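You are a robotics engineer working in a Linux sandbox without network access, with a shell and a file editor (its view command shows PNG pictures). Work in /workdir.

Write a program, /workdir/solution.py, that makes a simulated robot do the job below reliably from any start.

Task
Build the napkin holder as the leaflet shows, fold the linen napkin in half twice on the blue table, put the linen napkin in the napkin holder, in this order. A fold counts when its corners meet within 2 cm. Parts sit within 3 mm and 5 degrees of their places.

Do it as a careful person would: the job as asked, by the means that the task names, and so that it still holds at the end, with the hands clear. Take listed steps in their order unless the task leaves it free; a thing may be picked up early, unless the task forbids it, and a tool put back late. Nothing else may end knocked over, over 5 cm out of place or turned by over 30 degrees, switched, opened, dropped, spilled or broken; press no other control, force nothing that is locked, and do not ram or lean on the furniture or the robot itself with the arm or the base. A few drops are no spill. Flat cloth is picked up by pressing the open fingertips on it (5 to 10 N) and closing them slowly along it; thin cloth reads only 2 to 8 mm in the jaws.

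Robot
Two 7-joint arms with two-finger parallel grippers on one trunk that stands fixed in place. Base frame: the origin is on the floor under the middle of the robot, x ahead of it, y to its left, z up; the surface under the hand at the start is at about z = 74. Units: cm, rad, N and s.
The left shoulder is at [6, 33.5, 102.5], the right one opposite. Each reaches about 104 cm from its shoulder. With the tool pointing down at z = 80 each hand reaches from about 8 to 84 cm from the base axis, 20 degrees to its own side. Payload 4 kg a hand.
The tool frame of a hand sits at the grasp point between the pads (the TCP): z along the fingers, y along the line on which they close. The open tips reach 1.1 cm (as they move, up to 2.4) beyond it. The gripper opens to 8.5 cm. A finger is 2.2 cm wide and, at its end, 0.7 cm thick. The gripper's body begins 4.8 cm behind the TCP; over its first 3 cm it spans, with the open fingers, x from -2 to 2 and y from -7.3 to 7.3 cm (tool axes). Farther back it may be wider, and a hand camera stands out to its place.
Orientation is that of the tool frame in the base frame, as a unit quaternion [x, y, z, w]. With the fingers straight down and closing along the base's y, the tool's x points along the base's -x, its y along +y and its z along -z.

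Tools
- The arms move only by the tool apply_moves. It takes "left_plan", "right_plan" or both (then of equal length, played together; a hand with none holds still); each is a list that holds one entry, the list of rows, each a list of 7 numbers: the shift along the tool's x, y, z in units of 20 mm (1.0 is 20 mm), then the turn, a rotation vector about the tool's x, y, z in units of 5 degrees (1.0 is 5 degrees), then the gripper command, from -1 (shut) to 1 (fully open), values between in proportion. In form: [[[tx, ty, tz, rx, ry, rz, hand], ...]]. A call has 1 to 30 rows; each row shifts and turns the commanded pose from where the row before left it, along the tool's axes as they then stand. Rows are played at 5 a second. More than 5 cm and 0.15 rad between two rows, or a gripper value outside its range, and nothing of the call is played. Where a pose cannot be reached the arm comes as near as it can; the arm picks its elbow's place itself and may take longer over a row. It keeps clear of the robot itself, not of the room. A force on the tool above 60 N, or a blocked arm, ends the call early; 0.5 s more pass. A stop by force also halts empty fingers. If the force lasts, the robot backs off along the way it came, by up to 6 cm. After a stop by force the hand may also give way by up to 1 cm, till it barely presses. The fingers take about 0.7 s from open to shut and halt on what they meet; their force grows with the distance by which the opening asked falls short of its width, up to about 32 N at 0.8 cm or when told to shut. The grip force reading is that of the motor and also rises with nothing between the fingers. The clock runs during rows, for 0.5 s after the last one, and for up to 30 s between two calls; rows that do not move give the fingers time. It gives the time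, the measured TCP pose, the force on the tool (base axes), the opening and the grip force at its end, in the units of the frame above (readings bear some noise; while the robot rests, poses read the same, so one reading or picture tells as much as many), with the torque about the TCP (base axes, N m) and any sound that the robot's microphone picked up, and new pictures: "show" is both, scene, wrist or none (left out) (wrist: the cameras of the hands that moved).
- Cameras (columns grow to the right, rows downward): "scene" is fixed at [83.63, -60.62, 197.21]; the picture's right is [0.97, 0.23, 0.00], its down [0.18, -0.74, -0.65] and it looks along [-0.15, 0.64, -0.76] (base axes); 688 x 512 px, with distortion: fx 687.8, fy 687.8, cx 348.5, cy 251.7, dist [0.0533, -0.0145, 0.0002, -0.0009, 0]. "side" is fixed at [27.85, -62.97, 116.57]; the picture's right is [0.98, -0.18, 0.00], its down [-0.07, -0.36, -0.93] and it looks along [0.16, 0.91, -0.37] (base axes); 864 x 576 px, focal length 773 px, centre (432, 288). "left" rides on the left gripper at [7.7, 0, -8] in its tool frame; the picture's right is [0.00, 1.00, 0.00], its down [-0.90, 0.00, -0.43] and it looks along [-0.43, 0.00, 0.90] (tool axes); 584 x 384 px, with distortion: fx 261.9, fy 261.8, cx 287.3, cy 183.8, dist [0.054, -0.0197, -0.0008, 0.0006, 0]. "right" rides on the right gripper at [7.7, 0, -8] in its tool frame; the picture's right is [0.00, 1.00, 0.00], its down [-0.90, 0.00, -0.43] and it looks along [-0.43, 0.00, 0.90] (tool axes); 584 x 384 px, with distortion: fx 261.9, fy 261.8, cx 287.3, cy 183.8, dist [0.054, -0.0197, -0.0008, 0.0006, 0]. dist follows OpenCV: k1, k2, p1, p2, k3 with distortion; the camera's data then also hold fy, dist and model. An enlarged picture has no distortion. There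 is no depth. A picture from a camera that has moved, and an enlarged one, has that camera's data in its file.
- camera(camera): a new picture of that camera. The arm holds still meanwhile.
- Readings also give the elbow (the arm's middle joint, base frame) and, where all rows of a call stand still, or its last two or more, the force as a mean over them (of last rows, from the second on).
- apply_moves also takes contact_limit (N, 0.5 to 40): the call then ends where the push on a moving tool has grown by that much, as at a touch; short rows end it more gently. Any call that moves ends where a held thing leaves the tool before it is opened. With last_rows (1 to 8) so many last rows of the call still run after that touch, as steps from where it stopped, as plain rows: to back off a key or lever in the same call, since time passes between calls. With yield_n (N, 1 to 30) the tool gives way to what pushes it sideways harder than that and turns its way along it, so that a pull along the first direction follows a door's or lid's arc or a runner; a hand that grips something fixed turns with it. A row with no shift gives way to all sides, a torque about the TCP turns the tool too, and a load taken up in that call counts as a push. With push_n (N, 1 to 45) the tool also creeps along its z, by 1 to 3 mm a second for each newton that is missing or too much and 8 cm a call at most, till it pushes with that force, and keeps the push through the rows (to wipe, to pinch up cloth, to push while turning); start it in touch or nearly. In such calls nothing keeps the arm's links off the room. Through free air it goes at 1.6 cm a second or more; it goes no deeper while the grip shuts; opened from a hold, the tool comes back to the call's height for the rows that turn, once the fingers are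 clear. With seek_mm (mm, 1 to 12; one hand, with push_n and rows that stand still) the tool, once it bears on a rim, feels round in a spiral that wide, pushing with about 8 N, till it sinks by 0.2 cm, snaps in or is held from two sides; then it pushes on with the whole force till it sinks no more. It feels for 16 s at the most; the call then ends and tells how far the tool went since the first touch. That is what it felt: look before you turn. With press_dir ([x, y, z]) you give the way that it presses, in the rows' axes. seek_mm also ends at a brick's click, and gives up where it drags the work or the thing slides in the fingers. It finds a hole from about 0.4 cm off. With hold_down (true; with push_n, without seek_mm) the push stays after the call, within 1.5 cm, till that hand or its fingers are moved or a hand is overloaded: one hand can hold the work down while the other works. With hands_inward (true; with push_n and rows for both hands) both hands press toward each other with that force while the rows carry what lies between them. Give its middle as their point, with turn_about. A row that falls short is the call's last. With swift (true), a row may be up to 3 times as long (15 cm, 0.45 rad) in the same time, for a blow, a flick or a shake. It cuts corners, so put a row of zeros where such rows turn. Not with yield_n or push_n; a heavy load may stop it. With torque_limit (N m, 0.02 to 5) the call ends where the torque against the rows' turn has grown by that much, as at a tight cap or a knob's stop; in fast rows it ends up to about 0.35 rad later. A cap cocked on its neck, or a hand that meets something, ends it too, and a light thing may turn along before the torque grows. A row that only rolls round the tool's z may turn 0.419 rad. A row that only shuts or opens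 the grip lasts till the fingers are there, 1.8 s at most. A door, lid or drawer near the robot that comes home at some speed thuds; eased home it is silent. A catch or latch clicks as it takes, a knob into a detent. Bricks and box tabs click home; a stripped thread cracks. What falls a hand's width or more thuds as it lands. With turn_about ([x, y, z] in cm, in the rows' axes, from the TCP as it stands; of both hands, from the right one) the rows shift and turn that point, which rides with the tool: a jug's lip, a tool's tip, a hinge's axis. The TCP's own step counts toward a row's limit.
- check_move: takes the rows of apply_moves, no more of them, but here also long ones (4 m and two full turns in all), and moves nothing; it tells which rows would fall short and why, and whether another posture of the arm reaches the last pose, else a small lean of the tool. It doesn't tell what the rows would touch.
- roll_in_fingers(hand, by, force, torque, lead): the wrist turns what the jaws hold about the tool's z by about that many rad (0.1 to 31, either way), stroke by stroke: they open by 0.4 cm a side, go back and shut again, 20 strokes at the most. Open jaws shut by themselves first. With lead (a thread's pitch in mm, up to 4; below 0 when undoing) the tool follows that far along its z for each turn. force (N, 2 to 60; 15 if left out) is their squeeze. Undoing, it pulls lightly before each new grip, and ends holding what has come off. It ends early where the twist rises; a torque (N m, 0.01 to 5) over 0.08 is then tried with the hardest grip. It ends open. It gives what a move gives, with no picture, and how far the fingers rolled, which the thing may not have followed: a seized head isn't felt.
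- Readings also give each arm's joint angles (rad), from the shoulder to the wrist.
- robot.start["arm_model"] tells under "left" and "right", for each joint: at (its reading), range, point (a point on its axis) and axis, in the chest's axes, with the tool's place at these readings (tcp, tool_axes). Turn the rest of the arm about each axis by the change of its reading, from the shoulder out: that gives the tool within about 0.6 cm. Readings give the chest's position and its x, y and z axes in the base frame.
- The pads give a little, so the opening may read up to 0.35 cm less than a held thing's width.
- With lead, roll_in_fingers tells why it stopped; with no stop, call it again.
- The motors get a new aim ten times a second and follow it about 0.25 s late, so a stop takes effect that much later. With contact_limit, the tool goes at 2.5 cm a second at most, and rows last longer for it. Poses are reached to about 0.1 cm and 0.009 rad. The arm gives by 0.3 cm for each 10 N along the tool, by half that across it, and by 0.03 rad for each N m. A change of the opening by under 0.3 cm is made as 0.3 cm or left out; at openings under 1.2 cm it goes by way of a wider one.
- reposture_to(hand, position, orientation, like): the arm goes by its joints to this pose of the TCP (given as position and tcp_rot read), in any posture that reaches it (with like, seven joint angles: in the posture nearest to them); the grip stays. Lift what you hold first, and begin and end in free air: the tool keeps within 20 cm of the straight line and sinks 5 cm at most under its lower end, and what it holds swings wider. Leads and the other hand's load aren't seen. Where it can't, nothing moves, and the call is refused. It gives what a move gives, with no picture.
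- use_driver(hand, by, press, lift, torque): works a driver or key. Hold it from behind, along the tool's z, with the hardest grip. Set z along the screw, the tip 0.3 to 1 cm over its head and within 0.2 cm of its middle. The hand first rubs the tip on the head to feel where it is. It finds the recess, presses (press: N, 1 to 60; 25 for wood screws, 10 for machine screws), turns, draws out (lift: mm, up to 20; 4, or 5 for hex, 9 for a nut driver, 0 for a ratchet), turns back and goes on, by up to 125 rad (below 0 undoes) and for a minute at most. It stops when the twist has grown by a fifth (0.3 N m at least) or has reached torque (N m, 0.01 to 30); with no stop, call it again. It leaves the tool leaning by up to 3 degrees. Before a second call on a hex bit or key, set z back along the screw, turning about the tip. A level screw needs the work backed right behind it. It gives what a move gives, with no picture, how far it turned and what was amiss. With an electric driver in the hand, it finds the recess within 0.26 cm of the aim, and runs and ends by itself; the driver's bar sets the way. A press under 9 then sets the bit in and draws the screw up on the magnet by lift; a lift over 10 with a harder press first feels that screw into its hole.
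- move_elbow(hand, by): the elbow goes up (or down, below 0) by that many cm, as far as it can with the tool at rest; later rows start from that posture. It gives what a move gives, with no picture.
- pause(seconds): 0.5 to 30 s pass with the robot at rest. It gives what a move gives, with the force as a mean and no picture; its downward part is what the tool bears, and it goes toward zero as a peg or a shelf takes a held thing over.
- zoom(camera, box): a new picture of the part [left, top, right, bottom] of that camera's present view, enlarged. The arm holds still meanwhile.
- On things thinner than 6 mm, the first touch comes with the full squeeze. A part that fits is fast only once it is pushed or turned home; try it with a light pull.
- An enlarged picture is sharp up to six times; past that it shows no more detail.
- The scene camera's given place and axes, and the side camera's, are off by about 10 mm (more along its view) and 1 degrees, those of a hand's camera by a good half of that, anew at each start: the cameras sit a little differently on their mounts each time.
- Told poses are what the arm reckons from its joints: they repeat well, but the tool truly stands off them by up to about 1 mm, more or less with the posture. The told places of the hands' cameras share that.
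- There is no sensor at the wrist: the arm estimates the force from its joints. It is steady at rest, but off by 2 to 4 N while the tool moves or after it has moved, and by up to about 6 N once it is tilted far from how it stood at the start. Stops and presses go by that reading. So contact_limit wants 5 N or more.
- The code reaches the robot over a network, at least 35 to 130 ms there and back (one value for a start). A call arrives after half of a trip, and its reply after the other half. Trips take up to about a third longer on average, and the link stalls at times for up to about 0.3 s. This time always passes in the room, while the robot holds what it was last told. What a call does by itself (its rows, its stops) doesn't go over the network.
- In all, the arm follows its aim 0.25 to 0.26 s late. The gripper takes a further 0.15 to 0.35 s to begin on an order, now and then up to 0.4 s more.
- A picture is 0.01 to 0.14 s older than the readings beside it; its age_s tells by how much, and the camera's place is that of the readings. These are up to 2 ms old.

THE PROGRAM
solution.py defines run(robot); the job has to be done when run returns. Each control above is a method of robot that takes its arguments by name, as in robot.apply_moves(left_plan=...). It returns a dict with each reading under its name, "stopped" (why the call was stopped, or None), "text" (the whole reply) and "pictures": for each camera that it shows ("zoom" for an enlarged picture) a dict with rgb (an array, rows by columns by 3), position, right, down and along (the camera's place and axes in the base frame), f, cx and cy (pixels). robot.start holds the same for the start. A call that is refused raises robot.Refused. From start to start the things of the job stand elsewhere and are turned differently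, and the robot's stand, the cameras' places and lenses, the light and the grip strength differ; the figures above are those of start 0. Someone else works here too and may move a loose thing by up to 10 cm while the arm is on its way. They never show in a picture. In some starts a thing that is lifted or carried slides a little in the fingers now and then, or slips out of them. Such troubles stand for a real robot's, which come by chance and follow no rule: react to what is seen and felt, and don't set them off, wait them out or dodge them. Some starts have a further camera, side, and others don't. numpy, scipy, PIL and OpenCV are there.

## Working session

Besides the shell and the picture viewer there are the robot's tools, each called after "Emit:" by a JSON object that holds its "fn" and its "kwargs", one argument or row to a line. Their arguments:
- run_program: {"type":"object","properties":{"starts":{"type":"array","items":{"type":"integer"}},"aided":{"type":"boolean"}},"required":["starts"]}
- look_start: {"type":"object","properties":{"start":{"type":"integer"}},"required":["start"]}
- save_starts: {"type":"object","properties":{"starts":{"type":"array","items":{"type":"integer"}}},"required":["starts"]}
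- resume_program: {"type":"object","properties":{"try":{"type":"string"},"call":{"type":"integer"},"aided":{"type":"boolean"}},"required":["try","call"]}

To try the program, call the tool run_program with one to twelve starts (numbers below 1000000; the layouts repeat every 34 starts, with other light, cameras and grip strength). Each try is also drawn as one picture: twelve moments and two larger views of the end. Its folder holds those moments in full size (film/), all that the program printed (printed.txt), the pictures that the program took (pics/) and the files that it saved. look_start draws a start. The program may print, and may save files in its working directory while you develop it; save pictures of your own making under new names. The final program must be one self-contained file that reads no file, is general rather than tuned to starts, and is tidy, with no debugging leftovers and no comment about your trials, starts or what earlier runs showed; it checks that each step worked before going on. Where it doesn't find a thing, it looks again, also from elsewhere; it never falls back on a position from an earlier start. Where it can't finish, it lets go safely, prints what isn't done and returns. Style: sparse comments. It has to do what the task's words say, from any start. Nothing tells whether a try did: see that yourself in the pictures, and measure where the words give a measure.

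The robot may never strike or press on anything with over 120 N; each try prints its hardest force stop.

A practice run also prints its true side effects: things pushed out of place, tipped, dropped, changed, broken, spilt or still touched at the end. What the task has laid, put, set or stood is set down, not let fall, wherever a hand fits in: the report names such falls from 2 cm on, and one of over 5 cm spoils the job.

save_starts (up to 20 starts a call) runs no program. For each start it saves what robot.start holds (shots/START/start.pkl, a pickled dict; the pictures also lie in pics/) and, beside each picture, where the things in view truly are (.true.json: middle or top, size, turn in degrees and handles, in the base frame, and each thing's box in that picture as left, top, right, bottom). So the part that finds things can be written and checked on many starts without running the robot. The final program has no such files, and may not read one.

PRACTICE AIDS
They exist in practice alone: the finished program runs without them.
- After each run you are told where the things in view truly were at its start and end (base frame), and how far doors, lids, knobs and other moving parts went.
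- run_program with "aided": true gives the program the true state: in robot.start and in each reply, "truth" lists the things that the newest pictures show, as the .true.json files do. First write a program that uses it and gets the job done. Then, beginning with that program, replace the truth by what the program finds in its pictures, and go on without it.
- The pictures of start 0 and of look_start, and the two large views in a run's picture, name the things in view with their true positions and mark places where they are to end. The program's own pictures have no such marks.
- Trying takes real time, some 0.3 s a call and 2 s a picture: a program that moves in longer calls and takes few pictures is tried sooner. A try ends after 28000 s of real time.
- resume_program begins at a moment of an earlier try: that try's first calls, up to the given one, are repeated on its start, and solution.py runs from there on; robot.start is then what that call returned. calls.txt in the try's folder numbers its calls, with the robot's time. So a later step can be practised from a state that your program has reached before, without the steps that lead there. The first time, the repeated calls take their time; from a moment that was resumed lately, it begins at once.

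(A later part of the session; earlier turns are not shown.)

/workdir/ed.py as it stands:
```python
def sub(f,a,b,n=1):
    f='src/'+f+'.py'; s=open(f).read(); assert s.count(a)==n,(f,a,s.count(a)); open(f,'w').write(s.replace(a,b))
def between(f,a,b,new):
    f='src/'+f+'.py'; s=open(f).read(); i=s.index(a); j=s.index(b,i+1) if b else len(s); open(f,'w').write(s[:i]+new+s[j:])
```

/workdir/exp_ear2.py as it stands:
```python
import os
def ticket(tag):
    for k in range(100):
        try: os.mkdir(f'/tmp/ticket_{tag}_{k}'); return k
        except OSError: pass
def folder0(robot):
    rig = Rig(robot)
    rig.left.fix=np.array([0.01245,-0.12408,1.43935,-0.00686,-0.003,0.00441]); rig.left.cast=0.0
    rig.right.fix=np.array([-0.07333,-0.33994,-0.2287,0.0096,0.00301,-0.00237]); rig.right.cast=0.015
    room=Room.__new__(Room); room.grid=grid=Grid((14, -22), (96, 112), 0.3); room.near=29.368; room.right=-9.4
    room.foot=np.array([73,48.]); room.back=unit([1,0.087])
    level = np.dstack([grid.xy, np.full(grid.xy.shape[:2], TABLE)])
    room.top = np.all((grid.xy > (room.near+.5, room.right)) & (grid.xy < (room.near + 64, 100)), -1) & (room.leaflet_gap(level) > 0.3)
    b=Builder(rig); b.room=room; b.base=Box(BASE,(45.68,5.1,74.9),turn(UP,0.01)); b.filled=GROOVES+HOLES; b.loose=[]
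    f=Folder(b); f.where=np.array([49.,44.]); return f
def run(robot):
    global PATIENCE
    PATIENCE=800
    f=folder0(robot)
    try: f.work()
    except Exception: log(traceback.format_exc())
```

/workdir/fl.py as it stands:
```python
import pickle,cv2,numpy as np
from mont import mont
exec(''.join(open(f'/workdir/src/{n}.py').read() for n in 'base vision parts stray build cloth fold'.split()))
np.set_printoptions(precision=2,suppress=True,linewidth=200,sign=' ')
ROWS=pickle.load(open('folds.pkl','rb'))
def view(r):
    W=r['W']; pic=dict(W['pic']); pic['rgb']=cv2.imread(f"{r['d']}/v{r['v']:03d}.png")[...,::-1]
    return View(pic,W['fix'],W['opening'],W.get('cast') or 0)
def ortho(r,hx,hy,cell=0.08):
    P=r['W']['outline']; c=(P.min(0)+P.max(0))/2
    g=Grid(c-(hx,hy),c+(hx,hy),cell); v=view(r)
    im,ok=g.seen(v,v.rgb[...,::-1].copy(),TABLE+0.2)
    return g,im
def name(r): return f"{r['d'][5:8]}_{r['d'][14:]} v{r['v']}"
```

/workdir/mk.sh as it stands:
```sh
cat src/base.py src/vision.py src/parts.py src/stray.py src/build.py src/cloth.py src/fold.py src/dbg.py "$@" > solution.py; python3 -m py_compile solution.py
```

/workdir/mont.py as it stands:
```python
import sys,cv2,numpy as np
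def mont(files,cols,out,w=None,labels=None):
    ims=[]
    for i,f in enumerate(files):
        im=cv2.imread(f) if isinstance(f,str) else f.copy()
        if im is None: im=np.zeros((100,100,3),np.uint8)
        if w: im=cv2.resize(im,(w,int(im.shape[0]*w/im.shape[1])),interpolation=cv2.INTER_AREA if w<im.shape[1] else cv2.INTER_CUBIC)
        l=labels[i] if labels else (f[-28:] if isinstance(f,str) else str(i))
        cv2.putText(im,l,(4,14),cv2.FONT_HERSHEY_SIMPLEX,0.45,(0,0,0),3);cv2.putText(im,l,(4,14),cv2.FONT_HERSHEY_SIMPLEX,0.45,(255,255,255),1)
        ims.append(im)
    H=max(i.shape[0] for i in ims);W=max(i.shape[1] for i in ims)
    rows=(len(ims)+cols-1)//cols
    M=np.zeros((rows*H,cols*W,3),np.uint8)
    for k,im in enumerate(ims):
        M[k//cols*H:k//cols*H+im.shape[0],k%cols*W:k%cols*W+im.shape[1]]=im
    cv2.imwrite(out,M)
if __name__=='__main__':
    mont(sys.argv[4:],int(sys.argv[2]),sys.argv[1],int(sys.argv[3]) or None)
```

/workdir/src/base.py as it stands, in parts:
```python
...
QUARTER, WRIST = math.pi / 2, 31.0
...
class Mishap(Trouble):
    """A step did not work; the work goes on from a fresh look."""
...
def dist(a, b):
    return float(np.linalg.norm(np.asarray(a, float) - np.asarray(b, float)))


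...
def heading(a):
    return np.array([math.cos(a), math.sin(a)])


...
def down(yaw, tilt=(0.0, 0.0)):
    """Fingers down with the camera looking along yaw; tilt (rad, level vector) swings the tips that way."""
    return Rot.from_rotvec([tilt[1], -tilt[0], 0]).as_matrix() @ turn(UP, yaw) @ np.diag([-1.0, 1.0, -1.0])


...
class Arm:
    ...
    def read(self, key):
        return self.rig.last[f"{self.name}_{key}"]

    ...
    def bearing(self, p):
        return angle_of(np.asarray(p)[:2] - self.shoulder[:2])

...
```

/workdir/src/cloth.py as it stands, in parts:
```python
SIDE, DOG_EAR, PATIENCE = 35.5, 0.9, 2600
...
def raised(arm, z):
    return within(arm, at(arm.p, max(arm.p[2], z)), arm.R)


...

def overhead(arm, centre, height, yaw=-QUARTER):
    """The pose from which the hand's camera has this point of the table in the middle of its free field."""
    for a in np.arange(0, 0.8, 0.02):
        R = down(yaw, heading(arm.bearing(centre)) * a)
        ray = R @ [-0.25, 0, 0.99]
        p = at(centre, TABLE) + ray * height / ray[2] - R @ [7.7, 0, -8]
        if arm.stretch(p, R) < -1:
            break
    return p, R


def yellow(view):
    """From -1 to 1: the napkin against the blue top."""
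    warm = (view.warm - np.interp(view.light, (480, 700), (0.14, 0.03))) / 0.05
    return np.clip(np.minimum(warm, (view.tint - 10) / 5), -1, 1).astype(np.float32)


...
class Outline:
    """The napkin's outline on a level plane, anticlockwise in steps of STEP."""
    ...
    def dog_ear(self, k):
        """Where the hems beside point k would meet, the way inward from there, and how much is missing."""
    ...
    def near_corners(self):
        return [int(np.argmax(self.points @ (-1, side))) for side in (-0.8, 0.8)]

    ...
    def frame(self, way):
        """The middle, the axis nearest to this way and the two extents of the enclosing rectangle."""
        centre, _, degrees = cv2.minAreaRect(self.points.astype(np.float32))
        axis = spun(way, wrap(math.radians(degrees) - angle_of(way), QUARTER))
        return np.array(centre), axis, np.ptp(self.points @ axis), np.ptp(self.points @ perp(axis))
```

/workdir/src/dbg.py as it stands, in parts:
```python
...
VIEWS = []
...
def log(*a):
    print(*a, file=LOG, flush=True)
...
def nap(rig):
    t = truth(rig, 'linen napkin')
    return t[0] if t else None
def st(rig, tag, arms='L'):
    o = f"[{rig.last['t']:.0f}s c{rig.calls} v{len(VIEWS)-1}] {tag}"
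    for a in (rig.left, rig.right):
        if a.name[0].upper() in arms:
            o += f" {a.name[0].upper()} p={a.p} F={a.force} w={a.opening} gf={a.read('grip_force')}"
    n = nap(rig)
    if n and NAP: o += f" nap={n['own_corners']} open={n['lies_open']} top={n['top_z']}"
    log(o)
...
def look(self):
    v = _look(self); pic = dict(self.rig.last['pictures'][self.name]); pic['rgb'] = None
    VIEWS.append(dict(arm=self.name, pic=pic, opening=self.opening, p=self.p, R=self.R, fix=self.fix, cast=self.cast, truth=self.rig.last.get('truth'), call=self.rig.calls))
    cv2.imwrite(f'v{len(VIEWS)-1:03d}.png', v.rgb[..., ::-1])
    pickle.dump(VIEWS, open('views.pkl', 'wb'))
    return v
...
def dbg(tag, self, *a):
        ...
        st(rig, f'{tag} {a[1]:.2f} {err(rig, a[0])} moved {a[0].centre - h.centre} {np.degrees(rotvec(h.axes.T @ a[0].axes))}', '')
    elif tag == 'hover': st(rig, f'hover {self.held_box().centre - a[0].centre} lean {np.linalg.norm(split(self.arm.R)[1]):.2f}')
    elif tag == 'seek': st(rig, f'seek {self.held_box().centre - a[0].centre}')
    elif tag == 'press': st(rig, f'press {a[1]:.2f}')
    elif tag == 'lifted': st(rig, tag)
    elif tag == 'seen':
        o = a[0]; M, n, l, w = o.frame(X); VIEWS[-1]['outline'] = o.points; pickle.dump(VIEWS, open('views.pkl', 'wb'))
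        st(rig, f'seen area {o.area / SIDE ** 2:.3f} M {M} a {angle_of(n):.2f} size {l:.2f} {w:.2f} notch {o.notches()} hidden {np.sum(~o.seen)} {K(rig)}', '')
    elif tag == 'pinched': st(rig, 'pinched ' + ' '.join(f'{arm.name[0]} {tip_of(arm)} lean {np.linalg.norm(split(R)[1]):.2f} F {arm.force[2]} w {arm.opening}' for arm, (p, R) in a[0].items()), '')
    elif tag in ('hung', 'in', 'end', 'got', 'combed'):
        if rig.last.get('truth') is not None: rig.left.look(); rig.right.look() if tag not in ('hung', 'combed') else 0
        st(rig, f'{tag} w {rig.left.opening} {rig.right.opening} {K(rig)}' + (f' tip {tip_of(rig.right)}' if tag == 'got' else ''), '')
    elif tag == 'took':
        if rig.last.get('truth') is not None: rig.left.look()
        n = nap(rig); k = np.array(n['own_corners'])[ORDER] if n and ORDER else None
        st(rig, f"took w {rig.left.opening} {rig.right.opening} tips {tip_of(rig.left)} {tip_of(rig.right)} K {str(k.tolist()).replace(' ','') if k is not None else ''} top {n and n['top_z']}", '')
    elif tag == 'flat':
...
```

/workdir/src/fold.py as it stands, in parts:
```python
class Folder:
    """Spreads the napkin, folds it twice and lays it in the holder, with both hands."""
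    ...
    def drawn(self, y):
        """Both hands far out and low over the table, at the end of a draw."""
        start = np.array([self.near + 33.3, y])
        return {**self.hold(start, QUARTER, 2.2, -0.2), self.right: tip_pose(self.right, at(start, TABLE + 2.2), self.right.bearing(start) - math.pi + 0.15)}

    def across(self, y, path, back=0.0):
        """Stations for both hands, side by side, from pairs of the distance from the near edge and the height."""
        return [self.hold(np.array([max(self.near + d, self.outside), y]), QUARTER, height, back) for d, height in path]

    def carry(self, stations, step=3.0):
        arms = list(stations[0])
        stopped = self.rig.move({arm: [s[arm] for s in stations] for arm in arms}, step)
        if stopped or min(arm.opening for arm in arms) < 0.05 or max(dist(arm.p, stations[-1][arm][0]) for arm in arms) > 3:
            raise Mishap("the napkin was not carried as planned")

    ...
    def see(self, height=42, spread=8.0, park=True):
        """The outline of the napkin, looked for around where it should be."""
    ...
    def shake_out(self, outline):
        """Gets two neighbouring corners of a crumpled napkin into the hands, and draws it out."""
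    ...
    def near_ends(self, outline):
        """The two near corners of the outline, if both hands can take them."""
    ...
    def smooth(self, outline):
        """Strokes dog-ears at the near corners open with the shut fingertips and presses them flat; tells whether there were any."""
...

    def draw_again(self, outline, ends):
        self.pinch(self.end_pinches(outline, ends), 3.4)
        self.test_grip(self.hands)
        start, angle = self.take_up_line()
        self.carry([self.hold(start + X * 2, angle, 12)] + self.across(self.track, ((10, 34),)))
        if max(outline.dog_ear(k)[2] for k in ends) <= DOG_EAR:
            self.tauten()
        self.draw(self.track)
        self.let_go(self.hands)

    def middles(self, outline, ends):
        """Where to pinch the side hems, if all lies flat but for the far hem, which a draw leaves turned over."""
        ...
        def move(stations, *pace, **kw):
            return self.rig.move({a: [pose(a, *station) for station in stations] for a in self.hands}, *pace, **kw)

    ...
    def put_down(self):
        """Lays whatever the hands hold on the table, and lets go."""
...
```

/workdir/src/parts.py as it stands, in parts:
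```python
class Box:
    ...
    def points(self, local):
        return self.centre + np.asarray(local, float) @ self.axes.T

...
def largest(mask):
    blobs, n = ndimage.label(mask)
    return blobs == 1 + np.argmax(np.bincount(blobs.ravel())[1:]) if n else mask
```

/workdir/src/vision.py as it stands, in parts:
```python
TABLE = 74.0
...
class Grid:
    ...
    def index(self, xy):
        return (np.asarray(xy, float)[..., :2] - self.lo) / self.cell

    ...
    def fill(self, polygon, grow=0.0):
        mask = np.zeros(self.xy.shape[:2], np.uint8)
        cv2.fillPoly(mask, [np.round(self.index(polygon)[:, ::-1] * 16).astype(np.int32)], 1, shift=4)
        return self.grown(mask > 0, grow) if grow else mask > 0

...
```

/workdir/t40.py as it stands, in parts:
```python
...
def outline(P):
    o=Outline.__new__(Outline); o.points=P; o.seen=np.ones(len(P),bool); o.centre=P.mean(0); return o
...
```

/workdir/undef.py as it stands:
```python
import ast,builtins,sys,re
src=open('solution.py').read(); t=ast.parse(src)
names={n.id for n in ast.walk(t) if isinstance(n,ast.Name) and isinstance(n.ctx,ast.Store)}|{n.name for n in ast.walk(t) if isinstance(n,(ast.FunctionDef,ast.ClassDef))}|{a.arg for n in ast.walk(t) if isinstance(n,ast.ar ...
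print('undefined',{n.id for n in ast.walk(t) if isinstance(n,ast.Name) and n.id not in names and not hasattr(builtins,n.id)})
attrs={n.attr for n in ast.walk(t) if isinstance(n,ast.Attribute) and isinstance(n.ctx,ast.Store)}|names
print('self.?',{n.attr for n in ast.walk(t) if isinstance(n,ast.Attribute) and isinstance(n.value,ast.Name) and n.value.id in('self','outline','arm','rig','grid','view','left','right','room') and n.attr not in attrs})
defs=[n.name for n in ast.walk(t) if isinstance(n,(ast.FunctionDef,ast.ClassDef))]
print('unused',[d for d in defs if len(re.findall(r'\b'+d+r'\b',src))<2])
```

```bash
cd /workdir; cat > t51.py <<'E'
from fl import *
import itertools
class O(Outline):
    def __init__(s,P): s.points=P
def nt(o):
    c=cv2.boxPoints(cv2.minAreaRect(o.points.astype(np.float32)))
    return np.array([np.linalg.norm(o.points-c[np.argmax(c@w)],axis=1).min() for w in ((-1,1),(1,1),(1,-1),(-1,-1))]).round(1)
T=[]
for (d,k),G in itertools.groupby(ROWS,key=lambda r:(r['d'],r['k'])):
    G={r['tag']:r for r in G}
    if 'b1' not in G or G['b0']['e'][0]>5: continue
    o0,o1=O(G['b0']['W']['outline']),O(G['b1']['W']['outline'])
    if o1.frame(X)[2]<16: continue
    T.append((max(G['b0']['e'][0],G['b1']['e'][0]),f"{d[5:8]}_{d[14:]} {G['b0']['e'][0]} {G['b1']['e'][0]} S {G['s']['e'][0] if 's' in G else '---'} F2 {o0.frame(X)[2]:.1f} {o0.frame(X)[3]:.1f} {nt(o0)[[1,2,3,0]]} turned {o1.frame(X)[3]:.1f} {o1.frame(X)[2]:.1f} {nt(o1)}"))
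for e,t in sorted(T): print(t)
E
python3 t51.py
```

```text
062_153 0.6 0.6 S 0.5 F2 18.2 18.5 [ 0.6  0.7  0.6  0.5] turned 18.3 18.4 [ 0.8  0.4  0.7  0.6]
071_113 0.6 0.6 S 0.8 F2 18.4 18.8 [ 0.8  0.9  0.5  0.5] turned 18.5 18.6 [ 1.   0.4  0.4  0.9]
061_106 0.7 0.6 S 4.0 F2 18.1 18.7 [ 0.9  0.7  0.5  0.4] turned 18.1 18.4 [ 0.8  0.6  0.4  0.5]
061_116 0.8 0.8 S 0.9 F2 17.8 18.4 [ 0.7  0.4  0.6  0.3] turned 18.1 18.5 [ 0.8  0.4  0.6  0.6]
062_146 0.7 0.8 S --- F2 18.2 18.7 [ 0.9  0.6  0.6  0.5] turned 18.3 18.5 [ 0.9  0.5  0.6  0.5]
061_104 0.8 0.9 S 0.8 F2 18.2 18.7 [ 0.6  0.6  0.7  0.3] turned 18.0 18.6 [ 1.   0.4  0.7  0.4]
065_141 0.9 0.9 S 0.6 F2 18.3 18.8 [ 0.8  1.   0.4  0.4] turned 18.4 18.6 [ 0.9  0.5  0.4  0.5]
071_124 0.9 0.9 S 0.7 F2 18.4 18.8 [ 0.8  0.8  0.4  0.7] turned 18.6 18.6 [ 0.9  0.5  0.3  0.7]
074_167 0.9 0.9 S 1.4 F2 18.3 18.5 [ 0.8  1.   0.3  0.6] turned 18.2 18.5 [ 0.8  0.7  0.4  0.5]
074_178 0.9 0.9 S 0.9 F2 18.5 18.8 [ 0.8  1.2  0.5  0.4] turned 18.7 18.8 [ 0.9  0.8  0.4  0.6]
062_106 1.0 0.8 S 3.1 F2 18.3 18.5 [ 0.7  0.8  0.6  0.3] turned 18.1 18.3 [ 0.7  0.4  0.6  0.5]
065_129 1.0 0.8 S 0.6 F2 18.5 18.4 [ 0.8  0.5  0.6  0.9] turned 18.2 18.3 [ 0.6  0.4  0.7  0.5]
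074_152 1.0 1.0 S --- F2 18.1 18.3 [ 0.6  0.7  0.6  0.3] turned 17.9 18.2 [ 1.4  0.7  0.4  0.5]
061_120 1.1 1.1 S --- F2 18.1 18.8 [ 0.8  0.7  0.5  0.5] turned 18.3 18.6 [ 1.2  0.3  0.4  1. ]
062_116 1.1 1.0 S 0.8 F2 18.0 18.5 [ 0.5  0.5  0.7  0.3] turned 18.1 18.4 [ 0.7  0.3  0.6  0.5]
062_139 1.1 1.1 S 1.6 F2 18.3 18.3 [ 0.8  0.4  0.6  0.5] turned 18.2 18.1 [ 0.7  0.3  0.6  0.7]
074_170 1.1 1.1 S 0.9 F2 18.5 18.8 [ 0.6  0.9  0.4  0.5] turned 18.8 18.6 [ 0.9  0.8  0.4  0.8]
062_111 1.2 1.2 S 1.7 F2 18.0 18.3 [ 0.7  0.2  0.4  0.6] turned 18.0 18.4 [ 0.8  0.3  0.5  0.7]
071_106 1.2 1.1 S 1.0 F2 18.2 18.7 [ 0.8  1.1  0.4  0.5] turned 18.5 18.7 [ 1.1  1.1  0.3  0.7]
065_111 1.3 1.2 S 1.4 F2 18.5 18.6 [ 1.1  0.9  0.3  1.1] turned 18.4 18.7 [ 0.9  0.6  0.4  0.8]
065_106 1.4 0.9 S 1.8 F2 17.6 18.8 [ 1.1  1.4  0.4  0.3] turned 17.3 18.6 [ 0.9  0.7  0.3  0.3]
065_109 1.4 1.2 S 0.8 F2 18.2 18.6 [ 0.3  1.1  0.5  0.7] turned 17.9 18.1 [ 0.5  0.6  0.6  0.4]
065_146 1.4 1.4 S 0.8 F2 18.5 18.8 [ 0.6  1.3  0.4  0.8] turned 18.5 18.7 [ 0.8  0.7  0.5  0.7]
071_119 1.4 1.4 S 1.8 F2 18.5 18.8 [ 0.9  0.5  0.4  0.5] turned 19.0 18.9 [ 1.2  0.5  0.4  0.9]
071_127 1.4 1.4 S 0.9 F2 18.4 18.9 [ 0.9  0.6  0.4  0.6] turned 18.8 18.7 [ 1.2  0.4  0.4  0.8]
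074_168 1.4 1.3 S --- F2 18.4 18.6 [ 0.8  0.6  0.5  0.4] turned 18.3 18.6 [ 1.4  0.5  0.4  1.1]
074_180 1.4 1.3 S 1.4 F2 18.0 18.7 [ 1.   1.7  0.6  0.4] turned 18.0 18.6 [ 0.8  1.2  0.4  0.4]
061_113 1.5 1.4 S --- F2 18.0 18.7 [ 0.6  0.7  0.6  0.9] turned 18.2 18.8 [ 0.9  0.5  0.6  0.7]
065_113 1.5 1.3 S 1.8 F2 18.4 18.6 [ 0.6  1.1  0.6  0.5] turned 18.8 18.4 [ 0.6  1.1  1.   0.4]
074_145 1.5 1.4 S 2.0 F2 18.5 18.8 [ 0.7  0.9  0.5  0.5] turned 18.6 18.6 [ 0.7  0.8  0.5  0.7]
074_148 1.5 1.4 S 0.9 F2 18.5 18.4 [ 0.9  0.7  0.5  0.5] turned 18.5 18.5 [ 0.9  0.6  0.6  0.5]
061_111 1.5 1.6 S 1.5 F2 18.3 19.1 [ 1.   0.8  0.4  1.2] turned 18.4 19.0 [ 1.   0.7  0.7  0.8]
062_141 1.6 1.6 S 4.4 F2 18.2 18.8 [ 0.5  1.   0.6  0.4] turned 18.5 18.6 [ 0.5  0.8  0.6  0.4]
065_133 1.6 1.4 S 0.8 F2 18.2 18.5 [ 0.6  0.8  0.5  0.4] turned 18.2 18.5 [ 0.7  0.5  0.4  0.6]
071_122 1.6 1.6 S 1.1 F2 18.0 18.6 [ 1.   1.   0.3  0.5] turned 18.4 18.6 [ 1.   0.9  0.5  0.7]
074_150 1.6 1.4 S 1.3 F2 18.6 18.6 [ 0.9  0.7  0.6  0.6] turned 18.7 18.6 [ 0.8  0.6  0.8  0.5]
071_123 1.7 1.7 S 0.7 F2 18.3 18.6 [ 0.7  0.8  0.5  0.6] turned 18.3 18.5 [ 0.9  0.4  0.5  0.8]
065_116 1.8 1.6 S 1.3 F2 18.3 18.6 [ 0.9  0.9  0.4  0.4] turned 18.6 18.6 [ 0.9  0.8  0.5  0.5]
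065_120 1.9 1.8 S 2.6 F2 18.0 18.5 [ 0.5  1.   0.6  0.3] turned 18.3 18.3 [ 0.9  0.2  0.6  0.6]
071_115 2.0 2.0 S 0.9 F2 18.4 18.6 [ 0.9  0.5  0.3  0.7] turned 18.6 18.7 [ 1.   0.4  0.4  0.8]
061_109 2.1 1.7 S 1.7 F2 17.7 18.4 [ 0.7  1.7  0.6  0.7] turned 16.8 18.7 [ 1.6  1.3  0.8  0.7]
071_117 2.1 2.2 S 1.5 F2 18.3 19.0 [ 1.3  0.9  0.5  0.7] turned 18.4 18.5 [ 1.6  0.4  0.6  0.6]
071_108 2.1 2.6 S 2.6 F2 17.8 19.1 [ 1.1  1.   0.8  0.9] turned 18.9 18.6 [ 1.1  1.7  0.6  0.4]
074_143 2.6 2.5 S 2.3 F2 18.5 18.5 [ 0.7  1.1  0.3  0.7] turned 18.8 18.7 [ 0.9  0.9  0.4  0.9]
074_152 3.0 2.9 S 3.4 F2 18.2 18.3 [ 0.9  0.8  0.4  0.5] turned 18.0 18.6 [ 1.2  0.5  0.6  0.8]
074_165 3.2 3.2 S 3.9 F2 17.6 18.6 [ 0.5  1.1  0.8  0.4] turned 17.9 18.3 [ 0.5  0.9  0.7  0.5]
```

```bash
cd /workdir; cat > e7.py <<'E'
from ed import *
sub('cloth','''def overhead(arm, centre, height, yaw=-QUARTER):''','''def overhead(arm, centre, height, yaw=-QUARTER, lean=(0.0, 0.0)):''')
sub('cloth','''        R = down(yaw, heading(arm.bearing(centre)) * a)
        ray''','''        R = down(yaw, lean + heading(arm.bearing(centre)) * a)
        ray''')
sub('fold','''    def draw_again(self, outline, ends):''','''    def curls(self, outline):
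        """How far the near right and left corners curl up: seen from outside and low, so much of them seems to be missing."""
        corners, curls = outline.points[outline.near_corners()], []
        looks = {self.right: overhead(self.right, corners[0] + (4, 3), 21, -math.pi, (0.2, 0.7)),
                 self.left: overhead(self.left, corners[1] + (3, -3), 21, -0.8, heading(-0.8) * 0.5)}
        self.left.width = self.right.width = 8.5
        self.rig.move({arm: [raised(arm, 88), pose] for arm, pose in looks.items()})
        for arm, corner in zip(looks, corners):
            view = arm.look()
            layer, seen = self.grid.seen(view, yellow(view), TABLE + 0.15)
            cloth = (layer > 0) & seen & self.table & self.grid.fill(outline.points, 2)
            if cloth.sum() * self.grid.cell ** 2 < 60:
                raise Mishap("the napkin does not lie where it should")
            part = Outline(self.grid, largest(cloth), seen)
            curls.append(part.dog_ear(np.argmin(np.linalg.norm(part.points - corner, axis=1)))[2])
            dbg('curl', self, part, corner, curls[-1])
        return np.array(curls)

    def draw_again(self, outline, ends):''')
sub('dbg','''    elif tag == 'pinched':''','''    elif tag == 'curl':
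        VIEWS[-1]['outline'] = a[0].points; VIEWS[-1]['corner'] = a[1]; pickle.dump(VIEWS, open('views.pkl', 'wb'))
        n = nap(rig); k = min(n['own_corners'], key=lambda k: dist(k[:2], a[1])) if n else None
        st(rig, f'curl {a[2]:.2f} {a[1]} true {k}', '')
    elif tag == 'pinched':''')
E
python3 e7.py
sed -n '1,/^def run/p' exp_ear2.py | head -n -1 > exp_curl.py
cat >> exp_curl.py <<'E'
LEAD=[0.0]
_across,_drawn=Folder.across,Folder.drawn
def lead(f,s):
    p,R=s[f.left]; return {**s,f.left:(p+np.array([1,0,1.])*LEAD[0],R)}
def draw(self,y):
    self.carry([lead(self,s) for s in self.across(y, ((5, 39), (-7, 38), (-7, 19), (5, 11)))], 3.4)
    self.carry([lead(self,s) for s in self.across(y, ((23, 9),)) + [self.drawn(y)]], 2.4)
    self.where = np.array([self.near + 19, y + SIDE / 2 - 1])
Folder.draw=draw
def run(robot):
    f=folder0(robot); t=ticket('curl')
    try:
        for b in [0,0]+[1.2*(1-2*(t%2))]*5+[-1.2*(1-2*(t%2))]*4+[0]:
            o=f.see()
            if f.smooth(o): o=f.see()
            f.curls(o)
            ends=f.near_ends(o)
            f.middles(o,ends)
            LEAD[0]=b; log('LEAD',b)
            f.draw_again(o,ends)
    except Exception: log(traceback.format_exc())
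E
sh mk.sh exp_curl.py; python3 undef.py
```

```text
undefined set()
self.? set()
unused []
```

Emit:
{"fn": "resume_program", "kwargs": {
  "try": "065_start144",
  "call": 256,
  "aided": true
}}

```text
start 144: the program ran to its end; ended at 479 s after 20 calls; force stops 0; side effects: linen napkin is still touched; picture: runs/075_start144/film.png
truly, at the start (base frame, cm): napkin holder middle [45.4, 16.2, 74.9], turned -85.0 degrees; corner post middle [46.0, 58.2, 76.4], turned -2.0 degrees; corner post middle [39.3, 68.2, 76.4], turned -81.0 degrees; corner post middle [66.4, 44.1, 76.4], turned 26.0 degrees; corner post middle [50.2, 41.3, 76.4], turned 151.0 degrees; side slat middle [38.1, 52.2, 75.8], turned -81.0 degrees; side slat middle [56.2, 46.8, 75.8], turned -81.0 degrees; side slat middle [61.6, 48.2, 75.8], turned -94.0 degrees; linen napkin middle [46.9, 74.8, 76.0], its own corners [[49.3, 72.6, 74.3], [56.0, 71.7, 74.9], [52.5, 61.8, 74.1], [31.3, 79.6, 74.2]], 31% lying open; blue table top [63.5, 49.0, 74.0], turned 180.0 degrees; napkin holder top [45.4, 16.2, 75.8], turned -85.0 degrees
truly, at the end (base frame, cm): napkin holder middle [45.6, 5.1, 74.9], turned -89.0 degrees; corner post middle [33.3, 17.1, 77.0], turned 1.0 degrees; corner post middle [57.7, 17.4, 77.0], turned -89.0 degrees; corner post middle [33.6, -7.2, 77.0], turned 1.0 degrees; corner post middle [58.0, -7.0, 77.0], turned -179.0 degrees; side slat middle [57.8, 5.2, 76.7], turned -89.0 degrees; side slat middle [45.5, 17.2, 76.7], turned 1.0 degrees; side slat middle [45.7, -7.1, 76.7], turned -179.0 degrees; linen napkin middle [51.6, 41.7, 74.5], its own corners [[61.6, 61.9, 74.5], [59.7, 27.2, 74.6], [42.7, 21.5, 75.1], [33.8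, 53.7, 78.4]], 79% lying open; blue table top [63.5, 49.0, 74.0], turned 180.0 degrees; napkin holder top [45.6, 5.1, 75.8], turned -89.0 degrees
```

```bash
cd /workdir; d=$(ls -d runs/075*); grep -E "seen|smooth|curl|middles|LEAD|TEXT|Error|STOP|File" $d/log.txt | sed -E 's/ M \[.*//' | cut -c1-200
```

```text
[446s c4 v1] seen area 0.826
[446s c4 v1] smooth [32.42 55.57] 2.30895057686121
[461s c12 v3] seen area 0.829
[464s c14 v4] curl 0.09 [40.59 21.49] true [40.6, 21.1, 74.1]
[464s c15 v5] curl 2.13 [33.27 54.95] true [33.7, 55.0, 75.8]
LEAD 0
  File "solution.py", line 2028, in run
  File "solution.py", line 1579, in draw_again
  File "solution.py", line 1384, in test_grip
  File "solution.py", line 1319, in carry
```

```bash
cd /workdir; tail -12 runs/075_start144/log.txt | cut -c1-250; python3 -c "
import cv2,numpy as np
cv2.imwrite('v/a.png',np.hstack([cv2.imread(f'runs/075_start144/v00{k}.png') for k in (4,5)]))"
python3 - <<'E'
s=open('/workdir/exp_curl.py').read()
i=s.index('def run(robot)')
s=s[:i]+'''def run(robot):
    f=folder0(robot)
    try:
        for b in [0,0,0]+[1.2]*5+[-1.2]*5+[0]:
          try:
            o=f.see()
            if f.smooth(o): o=f.see()
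            f.curls(o)
            ends=f.near_ends(o)
            if not ends or o.area<0.5*SIDE**2: f.shake_out(o); continue
            f.middles(o,ends)
            LEAD[0]=b; log('LEAD',b)
            f.draw_again(o,ends); f.misses=0
          except Mishap as m:
            log('mishap',m); f.misses+=1; f.put_down()
    except Exception: log(traceback.format_exc())
'''
open('/workdir/exp_curl.py','w').write(s)
E
sh mk.sh exp_curl.py
```

```text
    f.draw_again(o,ends)
    ~~~~~~~~~~~~^^^^^^^^
  File "solution.py", line 1579, in draw_again
    self.test_grip(self.hands)
    ~~~~~~~~~~~~~~^^^^^^^^^^^^
  File "solution.py", line 1384, in test_grip
    self.carry([{a: within(a, a.p + UP * 3, a.R) for a in arms}], 1.5)
    ~~~~~~~~~~^^^^^^^^^^^^^^^^^^^^^^^^^^^^^^^^^^^^^^^^^^^^^^^^^^^^^^^^
  File "solution.py", line 1319, in carry
    raise Mishap("the napkin was not carried as planned")
<run_path>.Mishap: the napkin was not carried as planned
```

View /workdir/v/a.png

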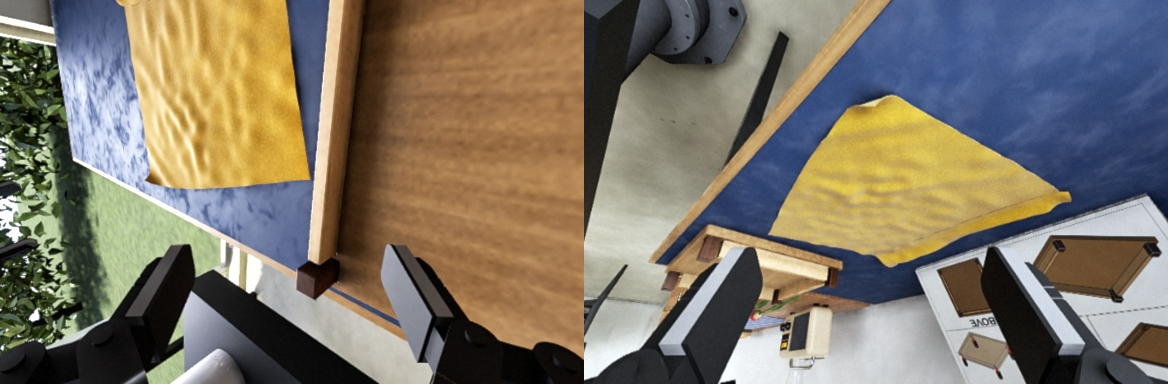

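Emit:
{"fn": "resume_program", "kwargs": {
  "try": "065_start144",
  "call": 256,
  "aided": true
}}

```text
start 144: the program ran to its end; ended at 1026 s after 254 calls; force stops 0; side effects: none; picture: runs/076_start144/film.png
truly, at the start (base frame, cm): napkin holder middle [45.4, 16.2, 74.9], turned -85.0 degrees; corner post middle [46.0, 58.2, 76.4], turned -2.0 degrees; corner post middle [39.3, 68.2, 76.4], turned -81.0 degrees; corner post middle [66.4, 44.1, 76.4], turned 26.0 degrees; corner post middle [50.2, 41.3, 76.4], turned 151.0 degrees; side slat middle [38.1, 52.2, 75.8], turned -81.0 degrees; side slat middle [56.2, 46.8, 75.8], turned -81.0 degrees; side slat middle [61.6, 48.2, 75.8], turned -94.0 degrees; linen napkin middle [46.9, 74.8, 76.0], its own corners [[49.3, 72.6, 74.3], [56.0, 71.7, 74.9], [52.5, 61.8, 74.1], [31.3, 79.6, 74.2]], 31% lying open; blue table top [63.5, 49.0, 74.0], turned 180.0 degrees; napkin holder top [45.4, 16.2, 75.8], turned -85.0 degrees
truly, at the end (base frame, cm): napkin holder middle [45.6, 5.1, 74.9], turned -89.0 degrees; corner post middle [33.3, 17.1, 77.0], turned 1.0 degrees; corner post middle [57.7, 17.4, 77.0], turned -89.0 degrees; corner post middle [33.6, -7.2, 77.0], turned 1.0 degrees; corner post middle [58.0, -7.0, 77.0], turned -179.0 degrees; side slat middle [57.8, 5.2, 76.7], turned -89.0 degrees; side slat middle [45.5, 17.2, 76.7], turned 1.0 degrees; side slat middle [45.7, -7.1, 76.7], turned -179.0 degrees; linen napkin middle [50.7, 45.6, 74.2], its own corners [[61.5, 63.3, 74.5], [62.6, 28.8, 74.5], [33.7, 27.7, 74.1], [33.7, 62.9, 75.3]], 89% lying open; blue table top [63.5, 49.0, 74.0], turned 180.0 degrees; napkin holder top [45.6, 5.1, 75.8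], turned -89.0 degrees; leaflet middle [82.5, 48.7, 87.3], turned -85.0 degrees
```

```bash
cd /workdir; d=$(ls -d runs/076*); grep -E "seen|smooth|curl|middles|LEAD|TEXT|Error|STOP|File|mishap" $d/log.txt | sed -E 's/ M \[.*//' | cut -c1-200
```

```text
[446s c4 v1] seen area 0.828
[446s c4 v1] smooth [32.43 55.55] 2.195960240602838
[461s c12 v3] seen area 0.830
[464s c14 v4] curl 0.11 [40.48 21.49] true [40.6, 21.1, 74.1]
[464s c15 v5] curl 2.08 [33.24 54.9 ] true [33.7, 55.0, 75.8]
LEAD 0
[499s c29 v7] seen area 0.887
[504s c31 v8] curl 0.58 [33.27 29.01] true [33.1, 28.8, 74.1]
[504s c32 v9] curl 0.54 [32.12 63.87] true [31.9, 64.1, 74.1]
[504s c32 v9] middles 0 -0.18 [34.7  34.88] 0.887 [50.87 29.58] [49.75 64.26]
LEAD 0
[539s c46 v11] seen area 0.890
[539s c46 v11] smooth [33.46 62.56] 1.0739974529715013
[554s c54 v13] seen area 0.889
[558s c56 v14] curl 0.28 [33.96 27.38] true [33.8, 27.3, 74.1]
[558s c57 v15] curl 1.29 [33.66 61.94] true [34.0, 62.1, 75.5]
[558s c57 v15] middles 0 1.08 [35.25 34.56] 0.889 [51.62 27.8 ] [51.28 63.05]
LEAD 0
[595s c71 v17] seen area 0.857
[600s c73 v18] curl 0.31 [35.58 28.05] true [35.3, 27.8, 74.1]
[600s c74 v19] curl 0.26 [33.86 63.17] true [33.7, 63.4, 74.1]
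[600s c74 v19] middles 0 -0.56 [34.69 35.16] 0.857 [53.29 28.85] [51.54 63.5 ]
LEAD 1.2
[633s c88 v21] seen area 0.894
[638s c90 v22] curl 0.22 [33.42 29.17] true [33.2, 29.2, 74.1]
[638s c91 v23] curl 1.42 [34.83 63.87] true [35.0, 64.0, 75.4]
[638s c91 v23] middles 0 0.68 [35.58 34.73] 0.894 [51.08 28.4 ] [52.56 63.95]
LEAD 1.2
[672s c105 v25] seen area 0.917
[676s c107 v26] curl 0.43 [34.56 30.03] true [34.3, 29.8, 74.1]
[676s c108 v27] curl 0.34 [35.44 65.05] true [35.2, 65.2, 74.1]
[676s c108 v27] middles 0 -0.32 [35.56 35.04] 0.917 [52.21 29.15] [53.07 64.7 ]
LEAD 1.2
[711s c122 v29] seen area 0.896
[715s c124 v30] curl 0.45 [33.92 28.93] true [33.7, 28.8, 74.1]
[715s c125 v31] curl 0.95 [35.11 63.79] true [35.1, 63.9, 75.2]
[715s c125 v31] middles 0 0.55 [35.55 34.88] 0.896 [51.46 28.27] [52.78 63.8 ]
LEAD 1.2
[748s c139 v33] seen area 0.894
[753s c141 v34] curl 0.35 [34.   30.04] true [33.8, 29.9, 74.1]
[753s c142 v35] curl 0.30 [35.36 64.98] true [35.2, 65.2, 74.1]
[753s c142 v35] middles 0 -0.22 [35.43 34.97] 0.894 [51.6 29. ] [53.  64.4]
LEAD 1.2
[791s c156 v37] seen area 0.886
[796s c158 v38] curl 0.51 [33.75 29.48] true [33.5, 29.5, 74.1]
[796s c159 v39] curl 0.98 [35.22 64.35] true [35.3, 64.5, 75.2]
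[796s c159 v39] middles 0 0.21 [35.62 34.9 ] 0.886 [51.36 28.51] [52.83 64.1 ]
LEAD -1.2
[828s c173 v41] seen area 0.884
[833s c175 v42] curl 0.42 [34.39 27.71] true [34.2, 27.5, 74.1]
[833s c176 v43] curl 0.41 [32.94 62.52] true [32.7, 62.6, 74.1]
[833s c176 v43] middles 0 -0.3 [35.43 34.84] 0.884 [51.96 27.95] [50.61 63.35]
LEAD -1.2
[866s c190 v45] seen area 0.913
[871s c192 v46] curl 0.26 [34.01 26.35] true [33.7, 26.3, 74.1]
[871s c193 v47] curl 1.06 [31.67 61.16] true [31.8, 61.3, 75.3]
[871s c193 v47] middles 0 0.53 [35.63 34.89] 0.913 [51.69 27.5 ] [49.13 63.04]
LEAD -1.2
[910s c207 v49] seen area 0.900
[914s c209 v50] curl 0.46 [34.97 27.46] true [34.7, 27.3, 74.1]
[914s c210 v51] curl 0.35 [32.93 62.15] true [32.8, 62.4, 74.1]
[914s c210 v51] middles 0 -0.32 [35.15 34.76] 0.9 [52.54 28.11] [50.48 63.2 ]
LEAD -1.2
[947s c224 v53] seen area 0.902
[952s c226 v54] curl 0.58 [33.99 26.14] true [33.8, 26.1, 74.1]
[952s c227 v55] curl 1.15 [31.57 61.05] true [31.7, 61.1, 75.2]
[952s c227 v55] middles 0 0.56 [35.34 34.99] 0.902 [51.57 27.5 ] [49.12 62.75]
LEAD -1.2
[987s c241 v57] seen area 0.910
[992s c243 v58] curl 0.40 [34.81 26.57] true [34.6, 26.4, 74.1]
[992s c244 v59] curl 0.21 [31.29 61.27] true [31.1, 61.5, 74.1]
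[992s c244 v59] middles 0 -0.2 [35.43 34.88] 0.91 [52.32 27.95] [48.79 63.2 ]
LEAD 0
```

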